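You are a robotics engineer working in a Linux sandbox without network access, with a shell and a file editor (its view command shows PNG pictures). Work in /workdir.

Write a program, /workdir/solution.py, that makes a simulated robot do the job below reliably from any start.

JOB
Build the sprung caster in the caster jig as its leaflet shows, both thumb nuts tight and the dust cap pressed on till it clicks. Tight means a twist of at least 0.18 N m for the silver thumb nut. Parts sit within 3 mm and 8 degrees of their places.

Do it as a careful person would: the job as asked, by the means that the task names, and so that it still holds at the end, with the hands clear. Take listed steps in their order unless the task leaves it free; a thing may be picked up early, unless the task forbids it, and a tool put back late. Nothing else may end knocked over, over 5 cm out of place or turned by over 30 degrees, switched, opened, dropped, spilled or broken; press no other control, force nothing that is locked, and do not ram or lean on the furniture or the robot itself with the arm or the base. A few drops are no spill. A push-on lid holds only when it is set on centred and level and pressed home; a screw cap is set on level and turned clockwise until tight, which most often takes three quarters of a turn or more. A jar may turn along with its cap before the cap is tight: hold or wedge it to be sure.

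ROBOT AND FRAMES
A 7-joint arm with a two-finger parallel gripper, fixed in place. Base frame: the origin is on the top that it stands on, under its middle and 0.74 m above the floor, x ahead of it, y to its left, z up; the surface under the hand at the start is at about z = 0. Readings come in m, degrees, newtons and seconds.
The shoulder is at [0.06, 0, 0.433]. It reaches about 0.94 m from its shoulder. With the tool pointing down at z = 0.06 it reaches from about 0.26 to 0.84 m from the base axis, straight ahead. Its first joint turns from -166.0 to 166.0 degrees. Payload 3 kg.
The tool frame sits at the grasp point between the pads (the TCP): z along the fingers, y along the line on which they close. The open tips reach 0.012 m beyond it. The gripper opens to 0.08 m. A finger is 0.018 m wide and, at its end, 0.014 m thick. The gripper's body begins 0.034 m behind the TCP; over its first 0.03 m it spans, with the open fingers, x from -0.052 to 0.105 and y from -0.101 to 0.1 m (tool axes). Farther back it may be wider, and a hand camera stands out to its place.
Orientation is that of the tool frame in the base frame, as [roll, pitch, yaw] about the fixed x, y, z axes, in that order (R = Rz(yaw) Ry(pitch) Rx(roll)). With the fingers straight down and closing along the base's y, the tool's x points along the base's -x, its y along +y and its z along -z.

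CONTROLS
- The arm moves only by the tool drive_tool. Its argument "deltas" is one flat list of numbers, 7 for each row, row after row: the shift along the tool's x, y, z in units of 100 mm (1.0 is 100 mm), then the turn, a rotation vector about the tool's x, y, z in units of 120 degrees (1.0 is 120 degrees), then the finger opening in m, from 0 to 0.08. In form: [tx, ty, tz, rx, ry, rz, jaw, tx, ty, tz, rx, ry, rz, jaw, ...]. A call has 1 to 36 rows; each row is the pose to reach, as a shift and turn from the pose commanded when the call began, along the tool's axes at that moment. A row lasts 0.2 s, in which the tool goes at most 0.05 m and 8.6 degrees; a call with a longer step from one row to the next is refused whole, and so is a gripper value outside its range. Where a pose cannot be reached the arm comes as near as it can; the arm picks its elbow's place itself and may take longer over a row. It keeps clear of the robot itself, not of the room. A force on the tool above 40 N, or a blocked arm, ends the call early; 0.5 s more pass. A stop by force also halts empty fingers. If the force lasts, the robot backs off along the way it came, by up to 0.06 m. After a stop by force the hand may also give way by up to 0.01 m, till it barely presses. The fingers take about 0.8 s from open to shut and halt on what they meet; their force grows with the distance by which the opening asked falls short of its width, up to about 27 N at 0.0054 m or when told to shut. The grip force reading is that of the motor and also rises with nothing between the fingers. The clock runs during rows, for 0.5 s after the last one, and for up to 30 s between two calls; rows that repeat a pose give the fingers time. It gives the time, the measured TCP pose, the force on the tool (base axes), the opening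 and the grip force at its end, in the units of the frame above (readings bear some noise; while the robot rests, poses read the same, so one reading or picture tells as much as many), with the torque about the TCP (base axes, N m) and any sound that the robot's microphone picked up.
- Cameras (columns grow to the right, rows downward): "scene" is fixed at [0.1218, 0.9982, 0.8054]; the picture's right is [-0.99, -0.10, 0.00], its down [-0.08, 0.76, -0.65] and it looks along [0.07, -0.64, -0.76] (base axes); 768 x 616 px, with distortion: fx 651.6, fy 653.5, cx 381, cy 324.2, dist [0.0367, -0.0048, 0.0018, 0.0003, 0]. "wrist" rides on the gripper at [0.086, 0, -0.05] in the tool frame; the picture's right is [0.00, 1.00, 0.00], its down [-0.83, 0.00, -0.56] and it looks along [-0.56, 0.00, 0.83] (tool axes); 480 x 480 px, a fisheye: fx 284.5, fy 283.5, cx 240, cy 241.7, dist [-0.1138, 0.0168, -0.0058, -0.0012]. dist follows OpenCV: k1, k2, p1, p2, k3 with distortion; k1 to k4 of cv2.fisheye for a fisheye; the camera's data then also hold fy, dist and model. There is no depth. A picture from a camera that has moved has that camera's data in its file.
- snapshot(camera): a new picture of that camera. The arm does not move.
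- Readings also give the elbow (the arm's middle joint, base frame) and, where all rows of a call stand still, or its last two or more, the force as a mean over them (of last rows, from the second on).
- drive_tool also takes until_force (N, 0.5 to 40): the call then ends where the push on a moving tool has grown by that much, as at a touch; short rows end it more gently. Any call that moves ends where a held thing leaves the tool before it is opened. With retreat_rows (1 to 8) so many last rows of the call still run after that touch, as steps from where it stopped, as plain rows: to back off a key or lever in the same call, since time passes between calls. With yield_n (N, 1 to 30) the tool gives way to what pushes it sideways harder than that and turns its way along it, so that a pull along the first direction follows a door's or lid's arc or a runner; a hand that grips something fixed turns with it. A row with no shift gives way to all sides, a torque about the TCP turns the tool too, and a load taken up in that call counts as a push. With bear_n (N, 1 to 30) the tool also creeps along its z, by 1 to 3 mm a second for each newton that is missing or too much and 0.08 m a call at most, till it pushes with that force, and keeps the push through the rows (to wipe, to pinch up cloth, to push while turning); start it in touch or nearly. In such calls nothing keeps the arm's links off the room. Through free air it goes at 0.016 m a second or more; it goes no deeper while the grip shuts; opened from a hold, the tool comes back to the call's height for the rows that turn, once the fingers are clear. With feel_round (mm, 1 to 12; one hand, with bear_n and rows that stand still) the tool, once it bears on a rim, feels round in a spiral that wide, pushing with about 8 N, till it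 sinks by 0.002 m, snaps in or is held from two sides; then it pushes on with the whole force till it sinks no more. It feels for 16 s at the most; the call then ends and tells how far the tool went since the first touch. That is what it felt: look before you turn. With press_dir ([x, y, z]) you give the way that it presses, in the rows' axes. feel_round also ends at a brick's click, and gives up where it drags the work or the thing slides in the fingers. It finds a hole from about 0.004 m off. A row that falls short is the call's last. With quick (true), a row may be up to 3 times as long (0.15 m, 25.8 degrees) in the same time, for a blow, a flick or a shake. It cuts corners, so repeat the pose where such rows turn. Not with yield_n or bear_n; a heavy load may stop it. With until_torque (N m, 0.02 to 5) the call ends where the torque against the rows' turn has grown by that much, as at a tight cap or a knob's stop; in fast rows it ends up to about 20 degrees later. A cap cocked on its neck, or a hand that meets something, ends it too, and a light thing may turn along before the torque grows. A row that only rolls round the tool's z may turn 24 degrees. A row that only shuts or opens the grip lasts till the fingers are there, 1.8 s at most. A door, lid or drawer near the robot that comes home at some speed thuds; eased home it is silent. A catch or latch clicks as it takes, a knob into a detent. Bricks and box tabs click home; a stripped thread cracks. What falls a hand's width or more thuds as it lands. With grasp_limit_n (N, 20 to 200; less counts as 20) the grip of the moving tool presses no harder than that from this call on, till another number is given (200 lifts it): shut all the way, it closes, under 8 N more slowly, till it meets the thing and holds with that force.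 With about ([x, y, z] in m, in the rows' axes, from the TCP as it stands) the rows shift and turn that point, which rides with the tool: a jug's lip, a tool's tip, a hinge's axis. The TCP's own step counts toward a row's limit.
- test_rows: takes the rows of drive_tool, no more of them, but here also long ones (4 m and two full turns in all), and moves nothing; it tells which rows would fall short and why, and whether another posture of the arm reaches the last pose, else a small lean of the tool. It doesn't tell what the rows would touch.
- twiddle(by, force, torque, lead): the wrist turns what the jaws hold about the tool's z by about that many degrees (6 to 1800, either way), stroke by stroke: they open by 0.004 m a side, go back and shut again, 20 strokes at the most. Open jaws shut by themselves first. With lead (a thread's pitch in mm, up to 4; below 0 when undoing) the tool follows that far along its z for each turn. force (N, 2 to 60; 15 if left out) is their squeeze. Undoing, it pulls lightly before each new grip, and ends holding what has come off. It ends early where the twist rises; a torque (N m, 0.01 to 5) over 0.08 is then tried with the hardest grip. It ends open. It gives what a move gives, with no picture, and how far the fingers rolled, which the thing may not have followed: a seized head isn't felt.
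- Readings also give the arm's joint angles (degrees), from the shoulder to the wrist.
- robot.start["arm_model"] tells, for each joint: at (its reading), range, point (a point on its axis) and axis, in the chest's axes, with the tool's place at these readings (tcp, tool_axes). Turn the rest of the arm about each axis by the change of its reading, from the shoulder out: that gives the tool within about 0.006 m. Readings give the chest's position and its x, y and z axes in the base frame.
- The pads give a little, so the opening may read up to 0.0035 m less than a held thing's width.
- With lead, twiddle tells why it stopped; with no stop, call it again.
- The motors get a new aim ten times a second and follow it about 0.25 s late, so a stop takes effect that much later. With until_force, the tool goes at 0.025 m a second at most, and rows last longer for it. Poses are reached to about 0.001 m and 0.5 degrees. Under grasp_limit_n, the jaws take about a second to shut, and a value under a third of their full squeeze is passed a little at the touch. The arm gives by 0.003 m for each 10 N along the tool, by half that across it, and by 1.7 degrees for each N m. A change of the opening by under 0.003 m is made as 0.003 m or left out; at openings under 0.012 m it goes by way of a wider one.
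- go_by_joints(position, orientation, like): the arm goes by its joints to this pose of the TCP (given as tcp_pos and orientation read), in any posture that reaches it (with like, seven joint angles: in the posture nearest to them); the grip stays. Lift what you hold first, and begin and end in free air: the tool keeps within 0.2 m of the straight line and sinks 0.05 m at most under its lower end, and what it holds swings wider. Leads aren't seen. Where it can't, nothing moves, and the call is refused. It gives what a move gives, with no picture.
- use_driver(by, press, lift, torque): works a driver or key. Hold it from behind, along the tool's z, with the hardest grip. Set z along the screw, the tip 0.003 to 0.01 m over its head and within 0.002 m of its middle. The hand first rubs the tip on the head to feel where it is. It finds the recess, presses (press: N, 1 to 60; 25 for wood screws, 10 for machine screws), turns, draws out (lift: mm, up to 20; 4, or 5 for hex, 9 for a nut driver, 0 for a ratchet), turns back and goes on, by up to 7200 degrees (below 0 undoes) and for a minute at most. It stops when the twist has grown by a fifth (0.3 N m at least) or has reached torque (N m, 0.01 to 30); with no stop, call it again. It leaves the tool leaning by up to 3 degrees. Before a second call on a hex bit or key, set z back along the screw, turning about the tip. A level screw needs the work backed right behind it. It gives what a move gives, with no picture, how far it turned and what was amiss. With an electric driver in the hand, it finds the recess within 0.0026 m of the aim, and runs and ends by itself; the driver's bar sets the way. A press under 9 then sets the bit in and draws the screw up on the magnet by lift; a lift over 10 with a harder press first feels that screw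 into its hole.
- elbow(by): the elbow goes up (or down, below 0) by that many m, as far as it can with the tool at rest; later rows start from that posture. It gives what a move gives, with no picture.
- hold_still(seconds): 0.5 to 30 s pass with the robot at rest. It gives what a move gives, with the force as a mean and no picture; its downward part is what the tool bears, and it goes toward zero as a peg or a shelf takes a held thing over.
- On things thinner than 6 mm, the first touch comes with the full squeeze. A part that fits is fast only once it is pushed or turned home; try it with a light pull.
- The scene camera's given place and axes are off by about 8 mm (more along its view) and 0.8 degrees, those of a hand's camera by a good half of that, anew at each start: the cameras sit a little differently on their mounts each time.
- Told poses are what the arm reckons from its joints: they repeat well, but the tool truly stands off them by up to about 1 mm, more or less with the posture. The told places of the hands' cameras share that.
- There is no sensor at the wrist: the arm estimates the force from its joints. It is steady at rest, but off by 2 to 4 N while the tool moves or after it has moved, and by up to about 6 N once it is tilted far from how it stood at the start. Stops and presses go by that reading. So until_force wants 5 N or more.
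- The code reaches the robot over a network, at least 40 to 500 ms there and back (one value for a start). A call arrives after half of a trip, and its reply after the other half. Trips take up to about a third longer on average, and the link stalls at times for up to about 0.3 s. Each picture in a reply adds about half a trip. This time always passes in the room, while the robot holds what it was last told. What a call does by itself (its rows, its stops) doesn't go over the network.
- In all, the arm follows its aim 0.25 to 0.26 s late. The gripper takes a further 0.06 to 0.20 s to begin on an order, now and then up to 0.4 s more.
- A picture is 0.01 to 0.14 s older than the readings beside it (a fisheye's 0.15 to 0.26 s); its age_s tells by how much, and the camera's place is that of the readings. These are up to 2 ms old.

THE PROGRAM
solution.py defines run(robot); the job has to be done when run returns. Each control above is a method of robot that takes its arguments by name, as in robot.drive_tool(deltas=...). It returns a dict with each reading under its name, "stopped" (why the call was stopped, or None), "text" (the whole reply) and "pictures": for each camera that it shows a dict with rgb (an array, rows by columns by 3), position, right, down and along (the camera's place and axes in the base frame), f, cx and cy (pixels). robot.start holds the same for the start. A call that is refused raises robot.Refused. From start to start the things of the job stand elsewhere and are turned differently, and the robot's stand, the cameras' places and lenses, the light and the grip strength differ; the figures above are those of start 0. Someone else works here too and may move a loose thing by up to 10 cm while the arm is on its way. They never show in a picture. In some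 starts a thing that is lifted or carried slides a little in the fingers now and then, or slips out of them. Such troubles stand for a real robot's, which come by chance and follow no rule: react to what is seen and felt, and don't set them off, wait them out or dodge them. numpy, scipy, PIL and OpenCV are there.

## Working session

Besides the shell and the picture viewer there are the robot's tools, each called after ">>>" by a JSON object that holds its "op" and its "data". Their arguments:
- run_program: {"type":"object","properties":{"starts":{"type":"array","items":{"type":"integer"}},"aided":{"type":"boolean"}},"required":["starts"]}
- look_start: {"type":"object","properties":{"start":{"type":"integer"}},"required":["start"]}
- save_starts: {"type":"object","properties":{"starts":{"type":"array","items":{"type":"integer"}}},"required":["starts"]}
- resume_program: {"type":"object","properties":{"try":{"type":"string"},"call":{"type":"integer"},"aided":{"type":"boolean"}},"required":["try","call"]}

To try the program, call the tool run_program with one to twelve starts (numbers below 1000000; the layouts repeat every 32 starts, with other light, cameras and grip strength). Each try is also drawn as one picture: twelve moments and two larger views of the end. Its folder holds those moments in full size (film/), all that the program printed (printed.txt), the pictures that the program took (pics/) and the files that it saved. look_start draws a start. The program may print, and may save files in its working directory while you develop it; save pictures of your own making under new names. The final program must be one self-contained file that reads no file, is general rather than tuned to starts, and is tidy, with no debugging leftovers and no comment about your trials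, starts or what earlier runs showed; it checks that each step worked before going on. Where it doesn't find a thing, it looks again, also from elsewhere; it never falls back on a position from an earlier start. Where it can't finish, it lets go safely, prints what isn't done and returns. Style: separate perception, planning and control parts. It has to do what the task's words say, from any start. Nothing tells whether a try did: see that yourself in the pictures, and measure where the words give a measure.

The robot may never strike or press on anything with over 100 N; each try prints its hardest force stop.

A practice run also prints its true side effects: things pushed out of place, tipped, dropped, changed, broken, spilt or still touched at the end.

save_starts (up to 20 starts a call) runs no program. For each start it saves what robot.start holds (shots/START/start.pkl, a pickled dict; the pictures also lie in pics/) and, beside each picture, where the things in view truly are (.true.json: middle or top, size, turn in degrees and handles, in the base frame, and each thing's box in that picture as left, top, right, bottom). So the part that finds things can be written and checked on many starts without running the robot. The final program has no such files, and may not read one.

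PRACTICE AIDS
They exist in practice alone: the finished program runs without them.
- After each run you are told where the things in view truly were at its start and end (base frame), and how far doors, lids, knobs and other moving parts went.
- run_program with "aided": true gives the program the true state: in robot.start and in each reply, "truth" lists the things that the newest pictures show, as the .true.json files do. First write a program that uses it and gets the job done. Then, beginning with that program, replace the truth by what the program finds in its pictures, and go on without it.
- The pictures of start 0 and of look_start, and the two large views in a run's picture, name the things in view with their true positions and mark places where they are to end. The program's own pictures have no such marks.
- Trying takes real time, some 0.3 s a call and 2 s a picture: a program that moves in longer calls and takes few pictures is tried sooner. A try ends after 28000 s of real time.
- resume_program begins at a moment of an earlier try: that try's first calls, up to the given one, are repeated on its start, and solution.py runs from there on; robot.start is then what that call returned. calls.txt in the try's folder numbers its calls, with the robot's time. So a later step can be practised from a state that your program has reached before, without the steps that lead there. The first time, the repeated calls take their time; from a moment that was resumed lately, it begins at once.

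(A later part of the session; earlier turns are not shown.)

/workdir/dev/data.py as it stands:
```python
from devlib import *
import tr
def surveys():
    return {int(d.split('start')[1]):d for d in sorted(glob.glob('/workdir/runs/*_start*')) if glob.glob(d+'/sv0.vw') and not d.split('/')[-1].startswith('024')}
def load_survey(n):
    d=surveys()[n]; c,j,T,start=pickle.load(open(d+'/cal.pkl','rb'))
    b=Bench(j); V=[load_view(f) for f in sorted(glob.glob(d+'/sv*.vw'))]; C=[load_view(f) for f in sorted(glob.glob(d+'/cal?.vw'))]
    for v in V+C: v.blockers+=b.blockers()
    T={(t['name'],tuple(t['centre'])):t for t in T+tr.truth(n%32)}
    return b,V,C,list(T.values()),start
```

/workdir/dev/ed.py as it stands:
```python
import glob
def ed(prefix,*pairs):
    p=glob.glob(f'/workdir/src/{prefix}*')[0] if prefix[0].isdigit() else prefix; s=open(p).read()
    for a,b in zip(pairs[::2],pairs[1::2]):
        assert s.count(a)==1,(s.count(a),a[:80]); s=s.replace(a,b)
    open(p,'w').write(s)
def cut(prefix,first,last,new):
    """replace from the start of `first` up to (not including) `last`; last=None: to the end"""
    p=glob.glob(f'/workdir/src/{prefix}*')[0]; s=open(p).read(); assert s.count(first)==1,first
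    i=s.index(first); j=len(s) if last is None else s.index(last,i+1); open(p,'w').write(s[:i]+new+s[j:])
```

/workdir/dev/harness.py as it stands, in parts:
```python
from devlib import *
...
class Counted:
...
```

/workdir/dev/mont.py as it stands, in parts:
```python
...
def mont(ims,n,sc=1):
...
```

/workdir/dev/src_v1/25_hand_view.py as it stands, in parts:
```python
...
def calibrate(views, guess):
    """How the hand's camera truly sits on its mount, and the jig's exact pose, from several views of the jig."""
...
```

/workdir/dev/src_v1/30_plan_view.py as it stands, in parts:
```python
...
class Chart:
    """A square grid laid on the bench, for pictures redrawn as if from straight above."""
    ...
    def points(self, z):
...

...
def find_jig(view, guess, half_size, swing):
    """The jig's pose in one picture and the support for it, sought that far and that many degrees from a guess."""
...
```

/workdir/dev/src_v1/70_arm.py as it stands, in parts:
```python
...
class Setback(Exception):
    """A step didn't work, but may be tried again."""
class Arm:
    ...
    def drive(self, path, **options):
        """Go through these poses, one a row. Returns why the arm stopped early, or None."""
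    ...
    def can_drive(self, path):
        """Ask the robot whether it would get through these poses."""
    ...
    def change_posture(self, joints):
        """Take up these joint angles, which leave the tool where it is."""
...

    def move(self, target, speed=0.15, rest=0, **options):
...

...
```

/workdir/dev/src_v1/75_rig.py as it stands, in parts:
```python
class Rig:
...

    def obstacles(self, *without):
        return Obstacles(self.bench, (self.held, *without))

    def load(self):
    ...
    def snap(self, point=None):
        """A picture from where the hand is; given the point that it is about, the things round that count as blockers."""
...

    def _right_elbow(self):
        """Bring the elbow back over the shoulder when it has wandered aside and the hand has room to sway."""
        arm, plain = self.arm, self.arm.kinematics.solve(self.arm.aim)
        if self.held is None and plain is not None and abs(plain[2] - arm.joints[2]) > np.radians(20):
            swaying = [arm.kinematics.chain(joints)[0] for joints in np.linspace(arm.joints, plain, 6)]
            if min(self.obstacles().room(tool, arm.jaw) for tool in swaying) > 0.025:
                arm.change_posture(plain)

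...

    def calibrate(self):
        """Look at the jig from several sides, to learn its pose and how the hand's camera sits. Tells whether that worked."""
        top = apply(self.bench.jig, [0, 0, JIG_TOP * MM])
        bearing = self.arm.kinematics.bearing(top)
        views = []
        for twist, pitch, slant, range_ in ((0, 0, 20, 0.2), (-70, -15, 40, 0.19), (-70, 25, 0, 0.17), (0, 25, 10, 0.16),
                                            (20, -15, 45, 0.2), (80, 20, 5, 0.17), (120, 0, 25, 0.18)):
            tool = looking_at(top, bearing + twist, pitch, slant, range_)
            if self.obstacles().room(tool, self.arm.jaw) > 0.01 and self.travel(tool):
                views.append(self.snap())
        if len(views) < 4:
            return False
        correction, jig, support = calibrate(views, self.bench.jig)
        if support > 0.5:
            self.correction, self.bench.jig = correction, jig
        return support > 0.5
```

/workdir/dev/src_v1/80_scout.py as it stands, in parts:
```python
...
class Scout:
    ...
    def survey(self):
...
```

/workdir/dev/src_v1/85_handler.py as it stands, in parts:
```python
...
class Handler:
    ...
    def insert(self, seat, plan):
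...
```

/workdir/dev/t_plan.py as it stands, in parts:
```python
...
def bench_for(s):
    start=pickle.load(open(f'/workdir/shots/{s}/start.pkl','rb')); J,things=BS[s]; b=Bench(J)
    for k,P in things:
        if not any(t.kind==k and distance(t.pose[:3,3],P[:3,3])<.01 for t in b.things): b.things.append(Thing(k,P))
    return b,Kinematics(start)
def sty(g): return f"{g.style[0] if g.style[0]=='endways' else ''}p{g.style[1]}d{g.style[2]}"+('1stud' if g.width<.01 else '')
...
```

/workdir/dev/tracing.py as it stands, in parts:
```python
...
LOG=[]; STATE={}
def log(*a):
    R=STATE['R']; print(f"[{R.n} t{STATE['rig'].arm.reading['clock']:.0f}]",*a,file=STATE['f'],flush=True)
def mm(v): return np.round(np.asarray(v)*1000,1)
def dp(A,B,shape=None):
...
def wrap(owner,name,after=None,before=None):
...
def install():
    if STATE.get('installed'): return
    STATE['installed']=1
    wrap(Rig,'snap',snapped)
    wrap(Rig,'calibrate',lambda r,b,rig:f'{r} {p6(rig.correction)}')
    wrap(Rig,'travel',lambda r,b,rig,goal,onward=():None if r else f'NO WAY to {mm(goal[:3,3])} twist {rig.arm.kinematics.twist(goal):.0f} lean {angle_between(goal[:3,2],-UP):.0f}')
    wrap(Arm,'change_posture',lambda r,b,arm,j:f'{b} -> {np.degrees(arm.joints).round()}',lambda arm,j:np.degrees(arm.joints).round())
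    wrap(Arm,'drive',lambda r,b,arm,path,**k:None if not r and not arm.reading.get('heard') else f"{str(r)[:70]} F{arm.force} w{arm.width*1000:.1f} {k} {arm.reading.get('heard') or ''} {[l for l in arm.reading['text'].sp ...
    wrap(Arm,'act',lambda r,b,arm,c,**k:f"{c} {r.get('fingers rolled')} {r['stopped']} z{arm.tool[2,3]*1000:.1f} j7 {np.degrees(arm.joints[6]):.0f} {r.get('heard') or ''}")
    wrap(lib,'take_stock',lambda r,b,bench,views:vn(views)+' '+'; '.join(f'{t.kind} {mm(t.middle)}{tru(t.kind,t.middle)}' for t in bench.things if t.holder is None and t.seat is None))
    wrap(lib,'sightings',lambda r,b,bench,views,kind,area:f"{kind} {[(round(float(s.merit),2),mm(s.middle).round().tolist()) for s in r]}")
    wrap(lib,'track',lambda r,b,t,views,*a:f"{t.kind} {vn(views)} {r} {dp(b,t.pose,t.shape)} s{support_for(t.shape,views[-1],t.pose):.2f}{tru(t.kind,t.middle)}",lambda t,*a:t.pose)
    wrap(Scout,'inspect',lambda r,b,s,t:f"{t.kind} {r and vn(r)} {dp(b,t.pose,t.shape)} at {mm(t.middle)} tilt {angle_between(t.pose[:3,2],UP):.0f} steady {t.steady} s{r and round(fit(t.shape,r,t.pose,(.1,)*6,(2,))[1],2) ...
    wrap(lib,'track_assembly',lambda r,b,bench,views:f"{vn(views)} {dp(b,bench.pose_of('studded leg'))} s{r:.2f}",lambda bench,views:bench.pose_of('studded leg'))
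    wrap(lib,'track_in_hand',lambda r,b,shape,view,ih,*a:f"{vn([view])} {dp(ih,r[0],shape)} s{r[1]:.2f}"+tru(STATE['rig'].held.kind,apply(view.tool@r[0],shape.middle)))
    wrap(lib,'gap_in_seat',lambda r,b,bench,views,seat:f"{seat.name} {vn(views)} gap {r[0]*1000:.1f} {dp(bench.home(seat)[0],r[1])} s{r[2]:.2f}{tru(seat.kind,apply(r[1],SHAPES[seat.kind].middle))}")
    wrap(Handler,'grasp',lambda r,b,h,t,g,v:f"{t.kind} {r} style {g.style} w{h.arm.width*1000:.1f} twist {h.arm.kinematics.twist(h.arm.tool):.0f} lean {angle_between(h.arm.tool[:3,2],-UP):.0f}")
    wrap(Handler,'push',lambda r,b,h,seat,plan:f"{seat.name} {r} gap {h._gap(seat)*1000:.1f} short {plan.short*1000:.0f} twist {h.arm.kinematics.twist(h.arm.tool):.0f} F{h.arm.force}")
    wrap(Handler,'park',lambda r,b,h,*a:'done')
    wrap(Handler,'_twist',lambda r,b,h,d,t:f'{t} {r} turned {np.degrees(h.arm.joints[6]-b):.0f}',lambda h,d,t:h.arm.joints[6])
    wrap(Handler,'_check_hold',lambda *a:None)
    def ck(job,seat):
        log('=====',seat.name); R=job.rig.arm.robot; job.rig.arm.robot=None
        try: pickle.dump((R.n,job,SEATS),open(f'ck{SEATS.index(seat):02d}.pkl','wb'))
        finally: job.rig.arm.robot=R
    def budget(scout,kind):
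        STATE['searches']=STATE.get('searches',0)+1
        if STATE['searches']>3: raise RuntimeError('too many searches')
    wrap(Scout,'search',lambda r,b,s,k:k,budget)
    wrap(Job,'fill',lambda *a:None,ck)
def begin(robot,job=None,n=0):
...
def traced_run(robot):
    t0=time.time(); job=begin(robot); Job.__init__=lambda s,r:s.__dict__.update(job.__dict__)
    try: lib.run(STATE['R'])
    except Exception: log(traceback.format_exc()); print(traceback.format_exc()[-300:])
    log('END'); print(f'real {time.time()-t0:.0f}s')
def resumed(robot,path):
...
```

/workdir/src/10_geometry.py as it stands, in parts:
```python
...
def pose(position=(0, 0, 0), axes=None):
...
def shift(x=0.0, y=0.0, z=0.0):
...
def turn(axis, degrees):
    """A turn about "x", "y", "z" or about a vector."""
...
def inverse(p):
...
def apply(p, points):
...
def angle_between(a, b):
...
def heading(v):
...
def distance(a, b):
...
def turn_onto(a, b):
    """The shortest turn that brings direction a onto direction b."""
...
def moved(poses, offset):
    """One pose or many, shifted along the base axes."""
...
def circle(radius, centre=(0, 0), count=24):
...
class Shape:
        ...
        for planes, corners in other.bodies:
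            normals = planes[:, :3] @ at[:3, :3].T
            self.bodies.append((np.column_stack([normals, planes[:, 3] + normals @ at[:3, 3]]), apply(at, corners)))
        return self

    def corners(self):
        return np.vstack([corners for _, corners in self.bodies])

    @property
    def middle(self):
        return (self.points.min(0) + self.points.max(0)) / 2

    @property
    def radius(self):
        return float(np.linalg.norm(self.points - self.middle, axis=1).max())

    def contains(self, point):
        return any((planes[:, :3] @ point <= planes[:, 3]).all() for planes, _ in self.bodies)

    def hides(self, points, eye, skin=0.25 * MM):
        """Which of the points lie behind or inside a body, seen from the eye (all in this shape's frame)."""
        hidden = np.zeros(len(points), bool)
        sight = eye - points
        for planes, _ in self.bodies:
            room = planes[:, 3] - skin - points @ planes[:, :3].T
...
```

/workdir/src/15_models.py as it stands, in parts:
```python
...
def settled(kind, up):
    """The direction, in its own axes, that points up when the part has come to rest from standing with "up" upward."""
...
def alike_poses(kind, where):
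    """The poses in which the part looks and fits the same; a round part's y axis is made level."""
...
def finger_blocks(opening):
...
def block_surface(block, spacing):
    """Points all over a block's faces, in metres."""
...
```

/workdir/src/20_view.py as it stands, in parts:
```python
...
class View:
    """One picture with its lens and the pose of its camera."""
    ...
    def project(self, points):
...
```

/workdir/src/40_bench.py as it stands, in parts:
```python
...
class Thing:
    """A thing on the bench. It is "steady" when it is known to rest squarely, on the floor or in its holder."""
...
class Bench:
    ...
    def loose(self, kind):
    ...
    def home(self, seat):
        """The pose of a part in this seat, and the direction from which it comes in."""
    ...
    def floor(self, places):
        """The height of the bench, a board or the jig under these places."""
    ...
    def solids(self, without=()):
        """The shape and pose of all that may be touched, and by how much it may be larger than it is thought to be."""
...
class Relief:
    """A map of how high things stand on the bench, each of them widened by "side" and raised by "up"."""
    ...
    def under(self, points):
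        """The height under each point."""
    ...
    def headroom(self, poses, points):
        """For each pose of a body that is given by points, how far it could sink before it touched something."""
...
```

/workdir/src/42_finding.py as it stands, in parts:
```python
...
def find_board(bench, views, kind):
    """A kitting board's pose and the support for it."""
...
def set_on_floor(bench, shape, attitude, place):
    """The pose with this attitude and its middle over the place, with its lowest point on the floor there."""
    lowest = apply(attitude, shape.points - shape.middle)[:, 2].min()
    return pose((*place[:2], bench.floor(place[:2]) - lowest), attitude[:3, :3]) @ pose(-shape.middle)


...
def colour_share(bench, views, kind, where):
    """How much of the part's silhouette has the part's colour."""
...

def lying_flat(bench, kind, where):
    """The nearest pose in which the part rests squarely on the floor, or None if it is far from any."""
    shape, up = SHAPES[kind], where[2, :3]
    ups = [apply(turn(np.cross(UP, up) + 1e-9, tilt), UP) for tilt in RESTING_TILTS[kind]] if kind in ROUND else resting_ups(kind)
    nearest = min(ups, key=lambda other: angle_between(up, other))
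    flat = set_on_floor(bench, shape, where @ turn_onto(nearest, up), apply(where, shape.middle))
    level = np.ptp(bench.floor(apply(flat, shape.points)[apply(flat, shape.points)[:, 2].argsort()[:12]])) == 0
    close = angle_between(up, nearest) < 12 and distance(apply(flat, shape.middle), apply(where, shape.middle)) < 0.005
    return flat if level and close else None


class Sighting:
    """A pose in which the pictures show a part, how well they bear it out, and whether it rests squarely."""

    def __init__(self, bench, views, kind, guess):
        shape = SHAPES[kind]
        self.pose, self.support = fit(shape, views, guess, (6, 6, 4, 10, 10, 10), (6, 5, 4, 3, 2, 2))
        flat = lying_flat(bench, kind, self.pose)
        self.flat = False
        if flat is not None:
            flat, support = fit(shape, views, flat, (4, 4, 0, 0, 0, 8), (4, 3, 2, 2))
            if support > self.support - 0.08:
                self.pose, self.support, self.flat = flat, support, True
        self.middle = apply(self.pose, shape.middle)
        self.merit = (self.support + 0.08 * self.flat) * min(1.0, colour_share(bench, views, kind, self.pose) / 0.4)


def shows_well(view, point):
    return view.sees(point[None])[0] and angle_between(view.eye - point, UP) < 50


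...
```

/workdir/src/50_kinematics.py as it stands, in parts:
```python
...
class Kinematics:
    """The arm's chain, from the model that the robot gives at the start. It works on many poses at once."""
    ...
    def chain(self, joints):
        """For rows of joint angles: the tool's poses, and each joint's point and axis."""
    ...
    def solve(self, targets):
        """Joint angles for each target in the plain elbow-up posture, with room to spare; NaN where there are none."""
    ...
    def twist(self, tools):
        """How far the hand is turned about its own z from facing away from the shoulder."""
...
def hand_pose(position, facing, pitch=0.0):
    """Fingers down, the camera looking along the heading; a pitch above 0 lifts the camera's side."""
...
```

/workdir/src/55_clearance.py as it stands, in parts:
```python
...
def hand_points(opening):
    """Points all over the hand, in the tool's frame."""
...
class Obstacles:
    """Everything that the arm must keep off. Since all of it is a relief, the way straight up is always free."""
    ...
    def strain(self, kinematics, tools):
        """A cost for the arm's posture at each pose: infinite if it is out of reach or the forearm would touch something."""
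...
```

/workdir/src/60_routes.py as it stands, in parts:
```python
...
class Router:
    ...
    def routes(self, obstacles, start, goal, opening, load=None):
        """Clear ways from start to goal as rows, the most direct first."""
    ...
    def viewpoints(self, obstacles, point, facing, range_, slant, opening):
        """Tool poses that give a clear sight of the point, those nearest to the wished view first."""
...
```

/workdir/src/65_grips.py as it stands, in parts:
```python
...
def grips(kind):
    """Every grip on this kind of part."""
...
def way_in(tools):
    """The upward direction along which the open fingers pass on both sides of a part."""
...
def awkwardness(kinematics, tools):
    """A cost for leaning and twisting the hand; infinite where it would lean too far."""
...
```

```bash
cd /workdir/dev; python - <<'EOF'
from ed import ed
ed('t_plan.py',"    return b,Kinematics(start)","    if not b.loose('leaflet'): b.things.append(Thing('leaflet',J@shift(.05,.40)))\n    return b,Kinematics(start)")
EOF
cat > t_why.py <<'EOF'
from t_plan import *
def upto(b,name):
    for seat in SEATS:
        if seat.name==name: return b.loose(seat.kind)[0],seat
        th=b.loose(seat.kind)[0]; th.pose=b.home(seat)[0]; th.seat=seat
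def name(shape): return next((k for k,v in SHAPES.items() if v is shape),{id(FIXTURE_SHAPE):'fixture',id(WALL_SHAPE):'wall',id(STAND_SHAPE):'stand'}.get(id(shape)))
def culprit(b,tool,opening):
    R=Relief(b,(),*TIGHT); q=hand_points(round(opening,3)); P=apply(tool,q); k=(P[:,2]-R.under(P)).argmin(); best=(0,'floor')
    for s in b.solids():
        class B: jig=b.jig; solids=lambda w:[s]
        h=Relief(B,(),*TIGHT).under(P[k])
        if h>best[0]+1e-4 and h>.0016: best=(h,name(s[0]))
    return best[1],(q[k]*1000).round().astype(int).tolist(),(P[k]*1000).round().astype(int).tolist()
if __name__=='__main__':
  for a in sys.argv[1:]:
    s,nm=a.split(':'); b,kin=bench_for(int(s)); th,seat=upto(b,next(x.name for x in SEATS if x.name.startswith(nm)))
    O=Obstacles(b); opts=[(w,g) for w in alike_poses(th.kind,th.pose) for g in grips(th.kind)]
    T=np.array([w@g.tool for w,g in opts]); ok=np.isfinite(awkwardness(kin,T)); opts=[o for o,k in zip(opts,ok) if k]; T=T[ok]
    room=O.headroom(T,[g.wide for _,g in opts],TIGHT); ik=np.isfinite(kin.solve(T)[:,0]); ik2=np.isfinite(kin.solve(moved(T,way_in(T)*HOVER))[:,0]); st=np.isfinite(O.strain(kin,T))
    print(f'{a}: at {th.middle.round(3)} jig{apply(inverse(b.jig),th.middle)[:2].round(3)} r{distance(th.middle[:2],kin.shoulder[:2]):.3f} n{len(T)} free{(room>-1e-4).sum()} ik{ik.sum()} both{(ik&(room>-1e-4)).sum()} +hover{(ik&ik2&(room>-1e-4)).sum()} +arm{(st&(room>-1e-4)).sum()}')
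    seen=set()
    for k in sorted(np.flatnonzero(ik&ik2),key=lambda k:-room[k]):
        c=culprit(b,T[k],opts[k][1].wide)
        if c[0] in seen: continue
        seen.add(c[0]); print(f'    {sty(opts[k][1])} twist{kin.twist(T[k]):.0f} room{room[k]*1000:.1f} {c}')
        if len(seen)>1 or room[k]<-.01: break
EOF
timeout 550 python t_why.py 0:axle 1:pivot 3:axle 4:pivot 8:dust 9:pivot 9:dust 11:plain 17:plain 17:axle 18:plain 19:bumper 21:plain 22:dust 23:plain 24:plain 24:axle 24:pivot 26:dust 27:plain 27:axle 30:plain 16:pivot 15:bumper
```

```text
0:axle: at [0.24  0.28  0.008] jig[ 0.113 -0.037] r0.333 n936 free13 ik714 both0 +hover0 +arm0
    p0d9 twist138 room-0.5 ('jig', [-10, -40, -9], [220, 316, 29])
    p0d9 twist-42 room-4.7 ('crown', [-53, -10, -36], [294, 284, 56])
1:pivot: at [ 0.209 -0.137  0.012] jig[ 0.243 -0.031] r0.202 n390 free0 ik289 both0 +hover0 +arm0
    p-10d7 twist-46 room-11.9 ('narrow board', [-9, -33, 8], [177, -143, 0])
3:axle: at [0.845 0.291 0.008] jig[-0.361  0.114] r0.837 n936 free6 ik74 both0 +hover0 +arm0
    p60d9 twist144 room-55.1 ('fixture', [23, 101, -34], [794, 200, 52])
4:pivot: at [0.435 0.029 0.008] jig[0.065 0.111] r0.376 n936 free0 ik760 both0 +hover0 +arm0
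    p-150d9 twist-109 room-3.4 ('floor', [-9, -33, 12], [401, 31, -2])
    p-160d9 twist-109 room-5.9 ('crown', [23, -101, -34], [339, 62, 53])
8:dust: at [0.859 0.277 0.026] jig[0.304 0.051] r0.846 n312 free54 ik18 both2 +hover2 +arm0
    p130d6 twist173 room3.5 ('narrow board', [-9, 36, 12], [867, 242, 15])
    p-130d6 twist-7 room-3.7 ('floor', [99, -16, -41], [762, 240, -2])
9:pivot: at [ 0.025 -0.309  0.008] jig[0.419 0.132] r0.311 n936 free12 ik663 both0 +hover0 +arm0
    p60d9 twist141 room-56.9 ('stand', [-36, 102, -132], [52, -137, 51])
9:dust: at [ 0.183 -0.392  0.026] jig[0.261 0.215] r0.411 n312 free0 ik254 both0 +hover0 +arm0
    p-90d6 twist-104 room-1.0 ('narrow board', [-9, -36, 12], [168, -360, 10])
    p-130d6 twist-110 room-6.9 ('floor', [99, -16, -41], [285, -378, -5])
11:plain: at [0.244 0.078 0.021] jig[ 0.316 -0.033] r0.200 n78 free0 ik54 both0 +hover0 +arm0
    p50d10.6 twist-97 room-75.5 ('stand', [-23, -101, -34], [155, 5, 32])
17:plain: at [0.212 0.092 0.021] jig[ 0.302 -0.065] r0.178 n78 free0 ik51 both0 +hover0 +arm0
    p60d10.6 twist71 room-348.0 ('stand', [16, 94, -34], [111, 96, 58])
17:axle: at [0.403 0.758 0.008] jig[-0.365  0.125] r0.832 n936 free1 ik89 both0 +hover0 +arm0
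    p-30d9 twist-36 room-98.2 ('fixture', [-2, -33, 12], [422, 731, 9])
18:plain: at [0.252 0.144 0.021] jig[ 0.25  -0.024] r0.240 n78 free0 ik60 both0 +hover0 +arm0
    p50d10.6 twist-106 room-1.1 ('narrow board', [-53, -17, -36], [256, 70, 10])
    p-50d10.6 twist74 room-23.0 ('floor', [99, -16, -41], [298, 49, -22])
19:bumper: at [0.409 0.754 0.02 ] jig[-0.361  0.132] r0.831 n1872 free7 ik207 both0 +hover0 +arm0
    p60d9 twist129 room-79.4 ('fixture', [2, 27, 12], [419, 728, 28])
21:plain: at [ 0.152 -0.149  0.021] jig[ 0.291 -0.064] r0.175 n78 free0 ik54 both0 +hover0 +arm0
    p-30d10.6 twist-97 room-357.4 ('stand', [23, -101, -34], [142, -38, 48])
22:dust: at [0.86  0.277 0.026] jig[0.304 0.051] r0.847 n312 free57 ik10 both0 +hover0 +arm0
    p130d6 twist132 room-5.4 ('narrow board', [-9, 36, 12], [848, 247, 6])
    p-130d6 twist-48 room-6.7 ('floor', [99, -16, -41], [762, 309, -5])
23:plain: at [ 0.22  -0.029  0.021] jig[ 0.258 -0.101] r0.162 n78 free0 ik45 both0 +hover0 +arm0
    p60d10.6 twist64 room-72.7 ('stand', [-10, 101, -34], [157, 64, 35])
24:plain: at [ 0.204 -0.099  0.021] jig[ 0.269 -0.061] r0.174 n78 free0 ik48 both0 +hover0 +arm0
    p-30d10.6 twist-91 room-357.4 ('stand', [23, -101, -34], [142, -6, 48])
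24:axle: at [0.338 0.014 0.008] jig[ 0.095 -0.047] r0.278 n936 free3 ik681 both0 +hover0 +arm0
    p0d9 twist12 room-6.3 ('crown', [-23, -59, -34], [376, -37, 54])
    p0d9 twist192 room-20.2 ('plain leg', [99, -16, -41], [430, 55, 61])
24:pivot: at [ 0.253 -0.263  0.012] jig[0.35 0.09] r0.326 n390 free2 ik324 both0 +hover0 +arm0
    p90d5 twist108 room-5.7 ('cap', [-53, -3, -63], [303, -200, 36])
    p40d9 twist130 room-11.4 ('nut', [2, 18, 12], [236, -262, 3])
26:dust: at [ 0.819 -0.384  0.026] jig[0.345 0.03 ] r0.850 n312 free59 ik4 both0 +hover0 +arm0
    p130d6 twist138 room-5.4 ('narrow board', [-9, 36, 12], [790, -399, 6])
    p-130d6 twist-42 room-6.6 ('floor', [99, -16, -41], [765, -296, -5])
27:plain: at [0.194 0.11  0.021] jig[ 0.282 -0.084] r0.173 n78 free0 ik42 both0 +hover0 +arm0
    p-20d10.6 twist225 room-91.0 ('stand', [9, -44, 12], [147, 122, 17])
27:axle: at [0.47  0.345 0.008] jig[0.047 0.193] r0.536 n936 free393 ik826 both378 +hover378 +arm377
    p0d9 twist230 room6.5 ('floor', [-9, -33, 12], [437, 336, 8])
    p40d7 twist-40 room-0.5 ('leaflet', [-47, -47, -270], [684, 298, 193])
30:plain: at [0.17  0.207 0.021] jig[ 0.238 -0.057] r0.234 n78 free0 ik45 both0 +hover0 +arm0
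    p-10d10.6 twist209 room-89.5 ('stand', [9, -44, 12], [122, 213, 18])
16:pivot: at [0.474 0.026 0.008] jig[0.089 0.04 ] r0.415 n936 free0 ik765 both0 +hover0 +arm0
    p60d9 twist-63 room-39.1 ('jig', [2, 22, 12], [491, 40, 11])
15:bumper: at [0.359 0.47  0.02 ] jig[-0.147  0.194] r0.557 n1872 free324 ik1624 both324 +hover324 +arm324
    p0d9 twist77 room23.5 ('floor', [-9, -31, 12], [374, 498, 25])
    p10d9 twist92 room21.6 ('fixture', [-36, 82, -100], [271, 426, 129])
```

```bash
cd /workdir/dev; cat > topview.py <<'EOF'
from t_why import *
def top(b,centre,half=.2,size=400,tools=(),label=''):
    c=Chart(centre,half,2*half/size); P=c.points(0)[:size,:size]; h=Relief(b).under(P)
    im=cv2.applyColorMap((255*np.clip(h/.11,0,1)**.6).astype(np.uint8),cv2.COLORMAP_TURBO); im[h<=0]=235
    r=distance(P[...,:2],(0,0)); im[(np.abs(r-.26)<c.cell/2)|(np.abs(r-.84)<c.cell/2)]=0
    im[apply(inverse(b.jig),P)[...,1]<BENCH_FRONT]//=2
    for T,op in tools:
        for blk in HAND_BODY[:2]+finger_blocks(op):
            q=((apply(T,block_surface(blk,500))[:,:2]-c.corner)/c.cell).astype(np.int32); cv2.polylines(im,[cv2.convexHull(q)],True,(255,0,255),1)
    im=np.ascontiguousarray(im[::-1]); cv2.putText(im,label,(4,16),0,.55,(0,0,0),2); return im
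if __name__=='__main__':
    ims=[]
    for a in sys.argv[1:]:
        s,nm=a.split(':'); b,kin=bench_for(int(s)); th,seat=upto(b,next(x.name for x in SEATS if x.name.startswith(nm)))
        tools=[(th.pose@g.tool,g.wide) for g in grips(th.kind) if g.style[1]==0][:1] if th.kind not in ROUND else []
        ims.append(top(b,th.middle,.2,380,tools,a)); cv2.circle(ims[-1],(190,190),3,(0,0,0),-1)
    cv2.imwrite('v.png',mont(ims,4))
EOF
python topview.py 11:plain 17:plain 18:plain 21:plain 23:plain 24:plain 27:plain 30:plain
```

```text
(no output)
```

View /workdir/dev/v.png

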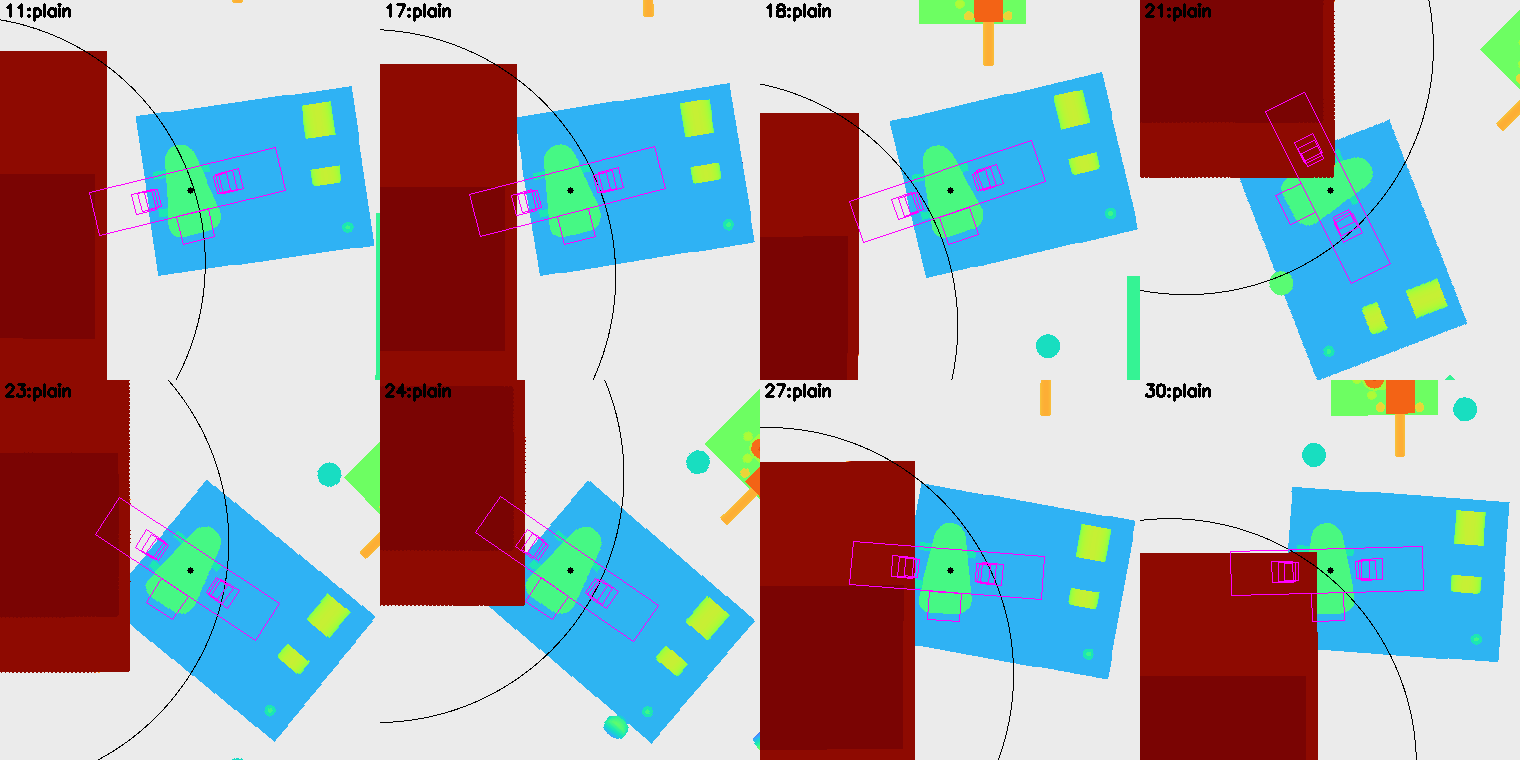

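```bash
cd /workdir/dev; python - <<'EOF'
from t_plan import *
ims=[]
for s in (21,30,27,24,17,23):
    st=pickle.load(open(f'/workdir/shots/{s}/start.pkl','rb')); v=View(st['pictures']['scene'])
    c=v.project([.1,.02,.05]); size=330; sc=1.5; o=c-size/2
    im=cv2.warpAffine(np.ascontiguousarray(v.rgb[:,:,::-1]),np.array([[sc,0,-o[0]*sc],[0,sc,-o[1]*sc]]),(int(size*sc),)*2,flags=cv2.INTER_CUBIC); im=(255*(im/255.)**.55).astype(np.uint8)
    for q in v.project(block_surface(STAND[0],5000)): cv2.circle(im,tuple(((q-o)*sc).astype(int).tolist()),3,(0,255,0),-1)
    cv2.putText(im,str(s),(4,16),0,.6,(0,255,255),2); ims.append(im)
cv2.imwrite('v.png',mont(ims,3))
EOF
```

```text
(no output)
```

View /workdir/dev/v.png

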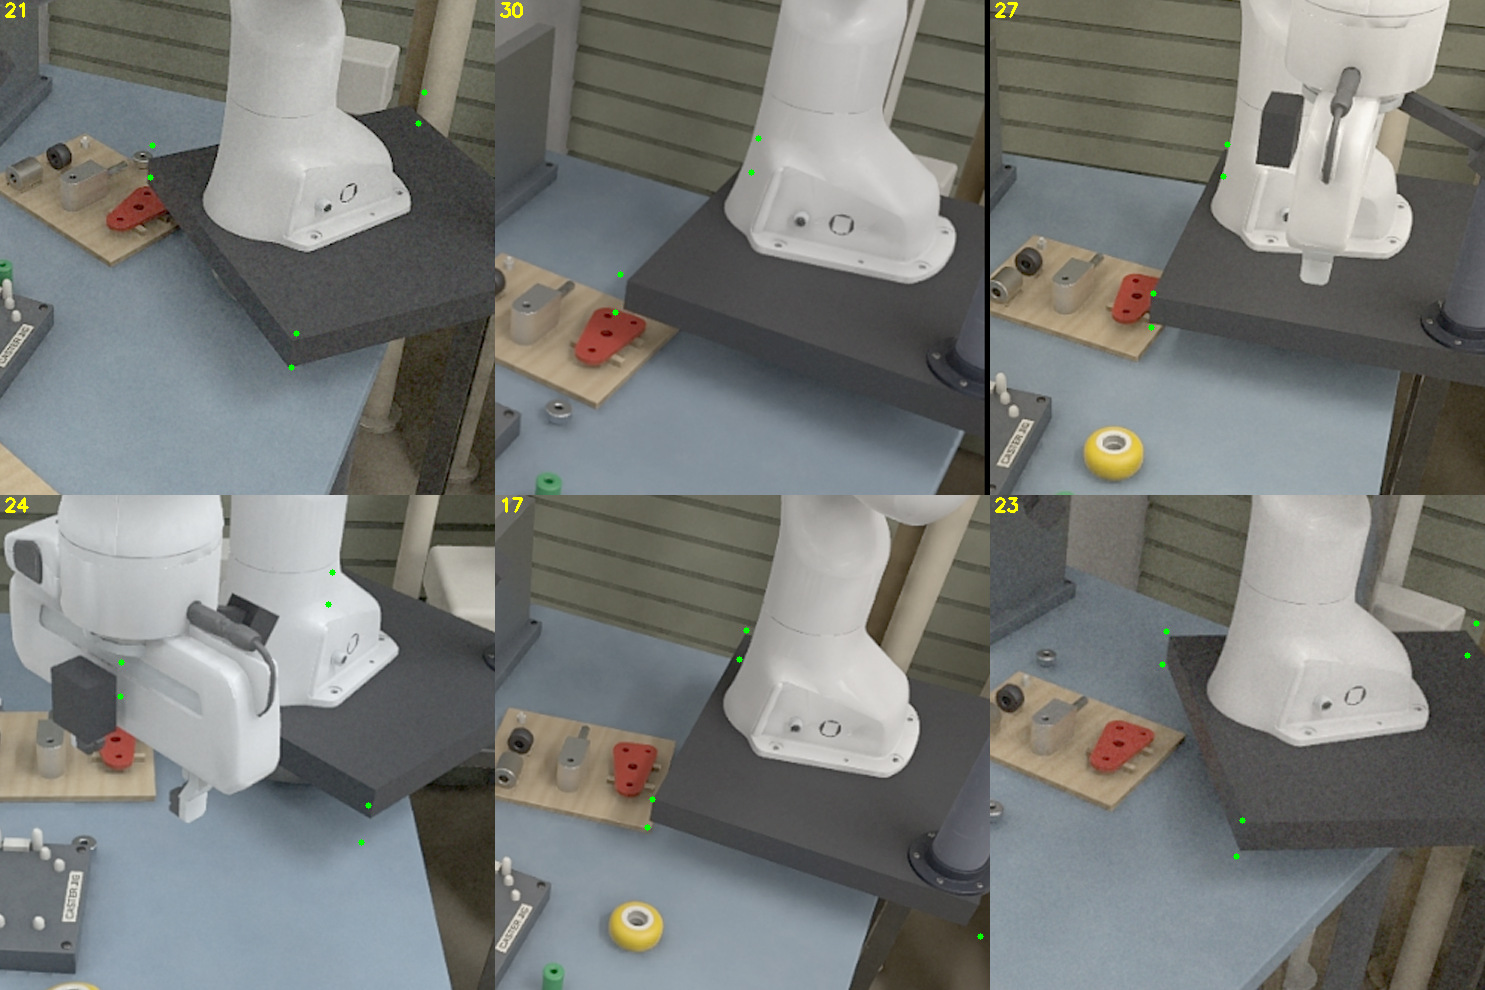

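```bash
cd /workdir; python - <<'EOF'
import sys; sys.path.insert(0,'/workdir/dev')
from ed import *
cut('75','    def _right_elbow(self):','    def calibrate(self):','''    def _straighten(self, may_rise):
        """Bring the elbow and the wrist back to their plain posture if they have wandered. Tells whether it did."""
        arm, kinematics = self.arm, self.arm.kinematics
        for rise in (0, 0.04, 0.08, 0.14) if may_rise else (0,):
            plain = kinematics.solve(moved(arm.aim, rise * UP))[0]
            if not (np.abs(plain - arm.joints)[[2, 4]] > np.radians([15, 30] if may_rise else [25, 50])).any():
                continue
            swaying = kinematics.chain(np.linspace(arm.joints, kinematics.solve(arm.aim)[0] if rise else plain, 9))[0]
            if np.isfinite(swaying).all() and self.headroom(moved(swaying, rise * UP)).min() > 0.01:
                if rise:
                    arm.move(moved(arm.aim, rise * UP), rest=1)
                arm.change_posture(plain)
                return True
        return False

    def travel(self, goal, onward=()):
        """Go to the goal, if there is a clear way from which the arm could also go onward. Tells whether it went."""
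        arm = self.arm
        if self.held is None:
            self._straighten(may_rise=False)
        for last_try in (False, True):
            paths = list(islice(self.router.routes(self.obstacles(), arm.aim, goal, self.opening, self.load()), 3))
            for path in paths:
                if arm.can_drive(path + list(onward)):
                    stop = arm.drive(path + [goal])
                    if stop:
                        raise Setback(f"the arm stopped on its way: {stop}")
                    return True
            if last_try or not paths or not self._straighten(may_rise=True):
                return False

    def look(self, point, facing=None, range_=0.17, slant=10.0):
        """A picture of the point from the best place that the hand can get to."""
        facing = heading(-self.arm.aim[:3, 0]) if facing is None else facing
        for tool in self.router.viewpoints(self.obstacles(), point, facing, range_, slant, self.opening)[:10]:
            if self.travel(tool):
                return self.snap(point)
        raise Setback("there is no place to look from")

    def sweep(self, points, range_):
        """Pictures, one after the other, that between them show nearly all of these points."""
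        enough = 0.01 * len(points)
        while len(points) > enough:
            lookouts = self.router.lookouts(self.obstacles(), self.arm.aim, points, range_, self.opening)
            seen = next((seen for tool, seen in lookouts[:10] if seen.sum() > enough / 2 and self.travel(tool)), None)
            if seen is None:
                return
            points = points[~seen]
            yield self.snap()

''')
ed('75','''            if self.obstacles().room(tool, self.arm.jaw) > 0.01 and self.travel(tool):''','''            if self.headroom(tool)[0] > 0 and self.travel(tool):''',
'''    def obstacles(self, *without):
        return Obstacles(self.bench, (self.held, *without))
''','''    @property
    def opening(self):
        return max(self.arm.jaw, self.arm.width)

    def obstacles(self):
        return Obstacles(self.bench, (self.held,))

    def headroom(self, tools):
        return self.obstacles().headroom(tools, self.opening, WIDE, self.load())
''')
ed('dev/tracing.py',"""def log(*a):
    R=STATE['R']; print(f"[{R.n} t{STATE['rig'].arm.reading['clock']:.0f}]",""","""T0=time.time()
def log(*a):
    R=STATE['R']; print(f"[{R.n} t{STATE['rig'].arm.reading['clock']:.0f}]",""",
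"""        log('=====',seat.name);""","""        log('=====',seat.name,f'real {time.time()-T0:.0f} cpu {time.process_time():.0f}');""",
"""    wrap(Arm,'change_posture',""","""    real_test=Counted.__getattr__
    def spy(s,name):
        f=real_test(s,name)
        if name!='test_rows': return f
        def g(**k):
            r=f(**k)
            if 'would fall short' in r['text']: log('test_rows',np.degrees(STATE['rig'].arm.joints).round(),len(k['deltas'])//7,r['text'][18:170])
            return r
        return g
    Counted.__getattr__=spy
    wrap(Arm,'change_posture',""",
"print(f'real {time.time()-t0:.0f}s')","print(f'real {time.time()-t0:.0f}s cpu {time.process_time():.0f}s')")
EOF
cat > solution.py <<'EOF'
import sys; sys.path.insert(0,'/workdir/dev')
from tracing import *
def run(robot):
    job=begin(robot); rig=job.rig; arm=rig.arm; kin=arm.kinematics
    try:
        job.scout.find_jig(); log('cpu',time.process_time()); job.scout.survey(); log('cpu',time.process_time())
        R=arm.robot; arm.robot=None; pickle.dump((R.n,job,SEATS),open('ck00.pkl','wb')); arm.robot=R
        b=rig.bench.loose('narrow board')[0]
        def refit(tag):
            v=rig.look(apply(b.pose,[0,.02,.01]),range_=.22)
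            P,s=find_board(rig.bench,[v],'narrow board'); log(tag,'board',dp(b.pose,P),round(s,2)); d=P@inverse(b.pose)
            for t in rig.bench.things:
                if t is b or (t.holder and t.holder[0]==b.kind): t.pose=d@t.pose
        refit('before')
        for N,sign in((10,1),(18,1),(18,-1)):
            arm.jaw=.04
            opts=[b.pose@hand_pose((x,y,.0245),f) for x in(.03,.045,.06) for y in(.02,.04,.0) for f in range(0,360,15)]
            T=np.array(opts); O=Obstacles(rig.bench); D=b.pose[:3,1]*.04*sign
            c=awkwardness(kin,T)+O.strain(kin,T)+np.where(O.headroom(T,.04,TIGHT)>0,0,np.inf)+np.where(O.headroom(moved(T,D+UP*.0),.04,TIGHT)>0,0,5)
            if not np.isfinite(c.min()): log('none'); break
            t=T[c.argmin()]; log('contact',c.min(),mm(t[:3,3]))
            rig.travel(moved(t,UP*.04),[t]); arm.move(moved(t,UP*.002),.05,rest=1)
            arm.move(moved(t,-UP*.006),.004,until_force=6); log('touch',mm(arm.tool[:3,3]),arm.force)
            arm.drive([arm.aim]*4,bear_n=N); log('bear',mm(arm.tool[:3,3]),arm.force)
            a=arm.tool.copy(); r=arm.move(moved(arm.aim,D),.02,bear_n=N); log('dragged',r,dp(a,arm.tool),arm.force,arm.reading['text'][:200].replace('\n',' '))
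            arm.move(moved(arm.aim,UP*.04),.04); refit(f'after {N}')
    except Exception: log(traceback.format_exc())
EOF
```

```text
(no output)
```

>>> {"op": "run_program", "data": {"starts": [49]}}

```text
start 49: the program ran to its end; ended at 46 s after 42 calls; force stops 0; side effects: none; picture: runs/034_start49/film.png
truly, at the start (base frame, m): studded fork leg middle [0.161, 0.763, 0.042], turned -81.0 degrees; plain fork leg middle [0.212, 0.091, 0.021], turned -81.0 degrees; gold axle spacer middle [0.247, 0.726, 0.022], turned -92.0 degrees; blue-sealed bearing middle [0.317, 0.724, 0.022], turned -92.0 degrees; gold axle spacer middle [0.245, 0.671, 0.022], turned -92.0 degrees; blue-sealed bearing middle [0.315, 0.669, 0.022], turned -92.0 degrees; black crush tube middle [0.162, 0.587, 0.023], turned -92.0 degrees; yellow urethane wheel middle [0.115, 0.324, 0.015], turned 154.0 degrees; green bumper middle [0.166, 0.437, 0.02], turned 161.0 degrees; fork crown middle [0.279, 0.105, 0.03], turned 121.0 degrees; stem barrel middle [0.346, 0.167, 0.026], turned -96.0 degrees; silver thumb nut middle [0.403, 0.758, 0.008], turned 102.0 degrees; silver thumb nut middle [0.433, 0.365, 0.008], turned -60.0 degrees; black dust cap middle [0.355, 0.109, 0.026], turned 105.0 degrees
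truly, at the end (base frame, m): studded fork leg middle [0.161, 0.763, 0.042], turned -81.0 degrees; plain fork leg middle [0.212, 0.091, 0.021], turned -81.0 degrees; gold axle spacer middle [0.247, 0.726, 0.022], turned -92.0 degrees; blue-sealed bearing middle [0.317, 0.724, 0.022], turned -92.0 degrees; gold axle spacer middle [0.245, 0.671, 0.022], turned -92.0 degrees; blue-sealed bearing middle [0.315, 0.669, 0.022], turned -92.0 degrees; black crush tube middle [0.162, 0.587, 0.023], turned -92.0 degrees; yellow urethane wheel middle [0.115, 0.324, 0.015], turned 154.0 degrees; green bumper middle [0.166, 0.437, 0.02], turned 161.0 degrees; fork crown middle [0.279, 0.105, 0.03], turned 121.0 degrees; stem barrel middle [0.346, 0.167, 0.026], turned -96.0 degrees; silver thumb nut middle [0.403, 0.758, 0.008], turned 102.0 degrees; silver thumb nut middle [0.433, 0.365, 0.008], turned -60.0 degrees; black dust cap middle [0.355, 0.109, 0.026], turned 105.0 degrees; wide caster kitting board middle [0.244, 0.646, 0.012], turned -92.0 degrees; red ball grip middle [0.38, 0.893, 0.037], turned -90.0 degrees
```

```bash
cd /workdir; W=400 dev/lg 034_start49 '.' 30
```

```text
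[23 t20] calibrate True [0.69 5.74 2.74] [-0.19 0.12 0.2] (34s)
[23 t20] cpu 3.637466531
[42 t46] sightings studded leg [(0.74, [161.0, 764.0, 40.0])] 
[42 t46] Traceback (most recent call last):
 File "solution.py", line 6, in run
 job.scout.find_jig(); log('cpu',time.process_time()); job.scout.survey(); log('cpu',time.process_time())
 ~~~~~~~~~~~~~~~~^^
 File "/workdir/src/80_scout.py", line 45, in survey
 take_stock(bench, views)
 File "/workdir/dev/tracing.py", line 22, in g
 try: r=f(*a,**k)
 File "/workdir/src/42_finding.py", line 220, in take_stock
 found = [s for s in sightings(bench, views, kind, WORK_AREA) if s.merit > 0.5]
 ~~~~~~~~~^^^^^^^^^^^^^^^^^^^^^^^^^^^^^^^
 File "/workdir/dev/tracing.py", line 22, in g
 try: r=f(*a,**k)
 File "/workdir/src/42_finding.py", line 199, in sightings
 found = [s for s in (examine(bench, views, kind, place) for place in places) if s is not None and s.merit > 0.35]
 ^^^^^^^^^^^^^^^^^^^^^^^^^^^^^^^^^^^^^^^^^^^^^^^^^^^^^^^^
 File "/workdir/src/42_finding.py", line 199, in <genexpr>
 found = [s for s in (examine(bench, views, kind, place) for place in places) if s is not None and s.merit > 0.35]
 ~~~~~~~^^^^^^^^^^^^^^^^^^^^^^^^^^^
 File "/workdir/src/42_finding.py", line 193, in examine
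 return max((Sighting(bench, views, kind, where) for where in guesses), key=lambda s: s.merit, default=None)
 File "/workdir/src/42_finding.py", line 193, in <genexpr>
 return max((Sighting(bench, views, kind, where) for where in guesses), key=lambda s: s.merit, default=None)
 ~~~~~~~~^^^^^^^^^^^^^^^^^^^^^^^^^^^
 File "/workdir/src/42_finding.py", line 161, in __init__
 flat = lying_flat(bench, kind, self.pose)
 File "/workdir/src/42_finding.py", line 147, in lying_flat
```

```bash
cd /workdir; python - <<'EOF'
import sys; sys.path.insert(0,'/workdir/dev')
from ed import *
ed('42','''    lowest = apply(attitude, shape.points - shape.middle)[:, 2].min()
''','''    lowest = ((shape.points - shape.middle) @ attitude[2, :3]).min()
''')
cut('42','def lying_flat(','def shows_well(','''def lying_flat(bench, kind, where):
    """The nearest pose in which the part rests squarely on the floor, or None if it is far from any."""
    shape, up = SHAPES[kind], where[2, :3]
    rest = settled(kind, up)
    if kind in ROUND:
        rest = apply(turn(np.cross(UP, up) + 1e-9, angle_between(rest, UP)), UP)
    flat = set_on_floor(bench, shape, where @ turn_onto(rest, up), apply(where, shape.middle))
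    close = angle_between(up, rest) < 15 and distance(apply(flat, shape.middle), apply(where, shape.middle)) < 0.005
    return flat if close else None


class Sighting:
    """A pose in which the pictures show a part, how well they bear it out, and whether it rests squarely."""

    def __init__(self, bench, views, kind, guess):
        shape = SHAPES[kind]
        self.pose, self.support = fit(shape, views, guess, (6, 6, 4, 10, 10, 10), (6, 5, 4, 3, 2, 2), slack=0.2)
        flat = lying_flat(bench, kind, self.pose)
        self.flat = False
        if flat is not None:
            flat, support = fit(shape, views, flat, (4, 4, 0, 0, 0, 8), (4, 3, 2, 2), slack=0.2)
            may_be_propped = np.ptp(bench.floor(apply(flat, shape.points))) > 0
            if support > self.support - (0.04 if may_be_propped else 0.12):
                self.pose, self.support, self.flat = flat, support, True
        self.middle = apply(self.pose, shape.middle)
        self.merit = (self.support + 0.08 * self.flat) * min(1.0, colour_share(bench, views, kind, self.pose) / 0.4)


''')
EOF
cat dev/t_survey.py
```

```text
from data import *
ns=[int(a) for a in sys.argv[1:]] or list(surveys())
for n in ns:
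    b,V,C,T,_=load_survey(n); t0=time.time(); th=truth_things(T)
    b.colour=bench_colour(b,V); out=f'{n}:'
    def err(k,P):
        c=[t for t in T if KINDS.get(t['name'])==k]
        if not c: return 'no truth'
        t=c[0]; return f"{(P[:2,3]-t['centre'][:2])*1000} {(heading(P[:3,0])-t['yaw']+180)%360-180:.1f}"
    np.set_printoptions(precision=1)
    P,s=find_leaflet(b,V); out+=f' leaflet {err("leaflet",P)} {s:.2f}'; b.things.append(Thing('leaflet',P))
    for v in V: v.blockers.append((SHAPES['leaflet'],P))
    for k in KIT:
        P,s=find_board(b,V,k); out+=f' | {k[:4]} {err(k,P)} {s:.2f}'
        b.things+=[Thing(k,P)]+[Thing(a,P@p) for a,p in KIT[k]]
    print(out,f'{time.time()-t0:.1f}s')
    for k,cnt in (('wheel',1),('bumper',1),('studded leg',1),('nut',2)):
        t0=time.time(); P=likely_places(b,V,k,WORK_AREA); W=np.zeros(len(P)); out=f'    {k} {len(P)}'
        for j,(p,w) in enumerate(zip(P[:cnt+(2 if k=='nut' else 0)],W)):
            f=examine(b,V,k,p); m=p if f is None else f.middle
            t=min((t for t in T if KINDS.get(t['name'])==k),key=lambda t:distance(t['centre'],m))
            d=(m-t['centre'])*1000
            out+=f" | {w:.2f} "+("None " if f is None else f"{f.merit:.2f}{'F' if f.flat else '-'} ")+(f"{d}"+(f" t{angle_between(f.pose[:3,2],UP):.0f}/{t['tilt']}" if f else '') if np.linalg.norm(d)<15 else f'FALSE {(apply(inverse(b.jig),m)[:2]*1000).round()}')
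            if j<cnt and f is not None: b.things.append(Thing(k,f.pose))
        if k=='nut' or f is None or f.merit<.6 or 'FALSE' in out or np.linalg.norm(d)>3.5: print(out,f'{time.time()-t0:.0f}s')
```

>>> {"op": "run_program", "data": {"starts": [49]}}

```text
start 49: the program ran to its end; ended at 107 s after 75 calls; force stops 3, the hardest at 40 N; side effects: none; picture: runs/035_start49/film.png
truly, at the start (base frame, m): studded fork leg middle [0.161, 0.763, 0.042], turned -81.0 degrees; plain fork leg middle [0.212, 0.091, 0.021], turned -81.0 degrees; gold axle spacer middle [0.247, 0.726, 0.022], turned -92.0 degrees; blue-sealed bearing middle [0.317, 0.724, 0.022], turned -92.0 degrees; gold axle spacer middle [0.245, 0.671, 0.022], turned -92.0 degrees; blue-sealed bearing middle [0.315, 0.669, 0.022], turned -92.0 degrees; black crush tube middle [0.162, 0.587, 0.023], turned -92.0 degrees; yellow urethane wheel middle [0.115, 0.324, 0.015], turned 154.0 degrees; green bumper middle [0.166, 0.437, 0.02], turned 161.0 degrees; fork crown middle [0.279, 0.105, 0.03], turned 121.0 degrees; stem barrel middle [0.346, 0.167, 0.026], turned -96.0 degrees; silver thumb nut middle [0.403, 0.758, 0.008], turned 102.0 degrees; silver thumb nut middle [0.433, 0.365, 0.008], turned -60.0 degrees; black dust cap middle [0.355, 0.109, 0.026], turned 105.0 degrees
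truly, at the end (base frame, m): studded fork leg middle [0.161, 0.763, 0.042], turned -81.0 degrees; plain fork leg middle [0.212, 0.091, 0.021], turned -81.0 degrees; gold axle spacer middle [0.247, 0.726, 0.022], turned -92.0 degrees; blue-sealed bearing middle [0.317, 0.724, 0.022], turned -92.0 degrees; gold axle spacer middle [0.245, 0.671, 0.022], turned -92.0 degrees; blue-sealed bearing middle [0.315, 0.669, 0.022], turned -92.0 degrees; black crush tube middle [0.162, 0.587, 0.023], turned -92.0 degrees; yellow urethane wheel middle [0.115, 0.324, 0.015], turned 154.0 degrees; green bumper middle [0.166, 0.437, 0.02], turned 161.0 degrees; fork crown middle [0.28, 0.105, 0.03], turned 120.0 degrees; stem barrel middle [0.346, 0.167, 0.026], turned 9.0 degrees; silver thumb nut middle [0.403, 0.758, 0.008], turned 102.0 degrees; silver thumb nut middle [0.433, 0.365, 0.008], turned -60.0 degrees; black dust cap middle [0.355, 0.109, 0.026], turned 12.0 degrees; narrow caster kitting board middle [0.28, 0.102, 0.012], turned -81.0 degrees; caster leaflet middle [0.635, 0.305, 0.133], turned -96.0 degrees
```

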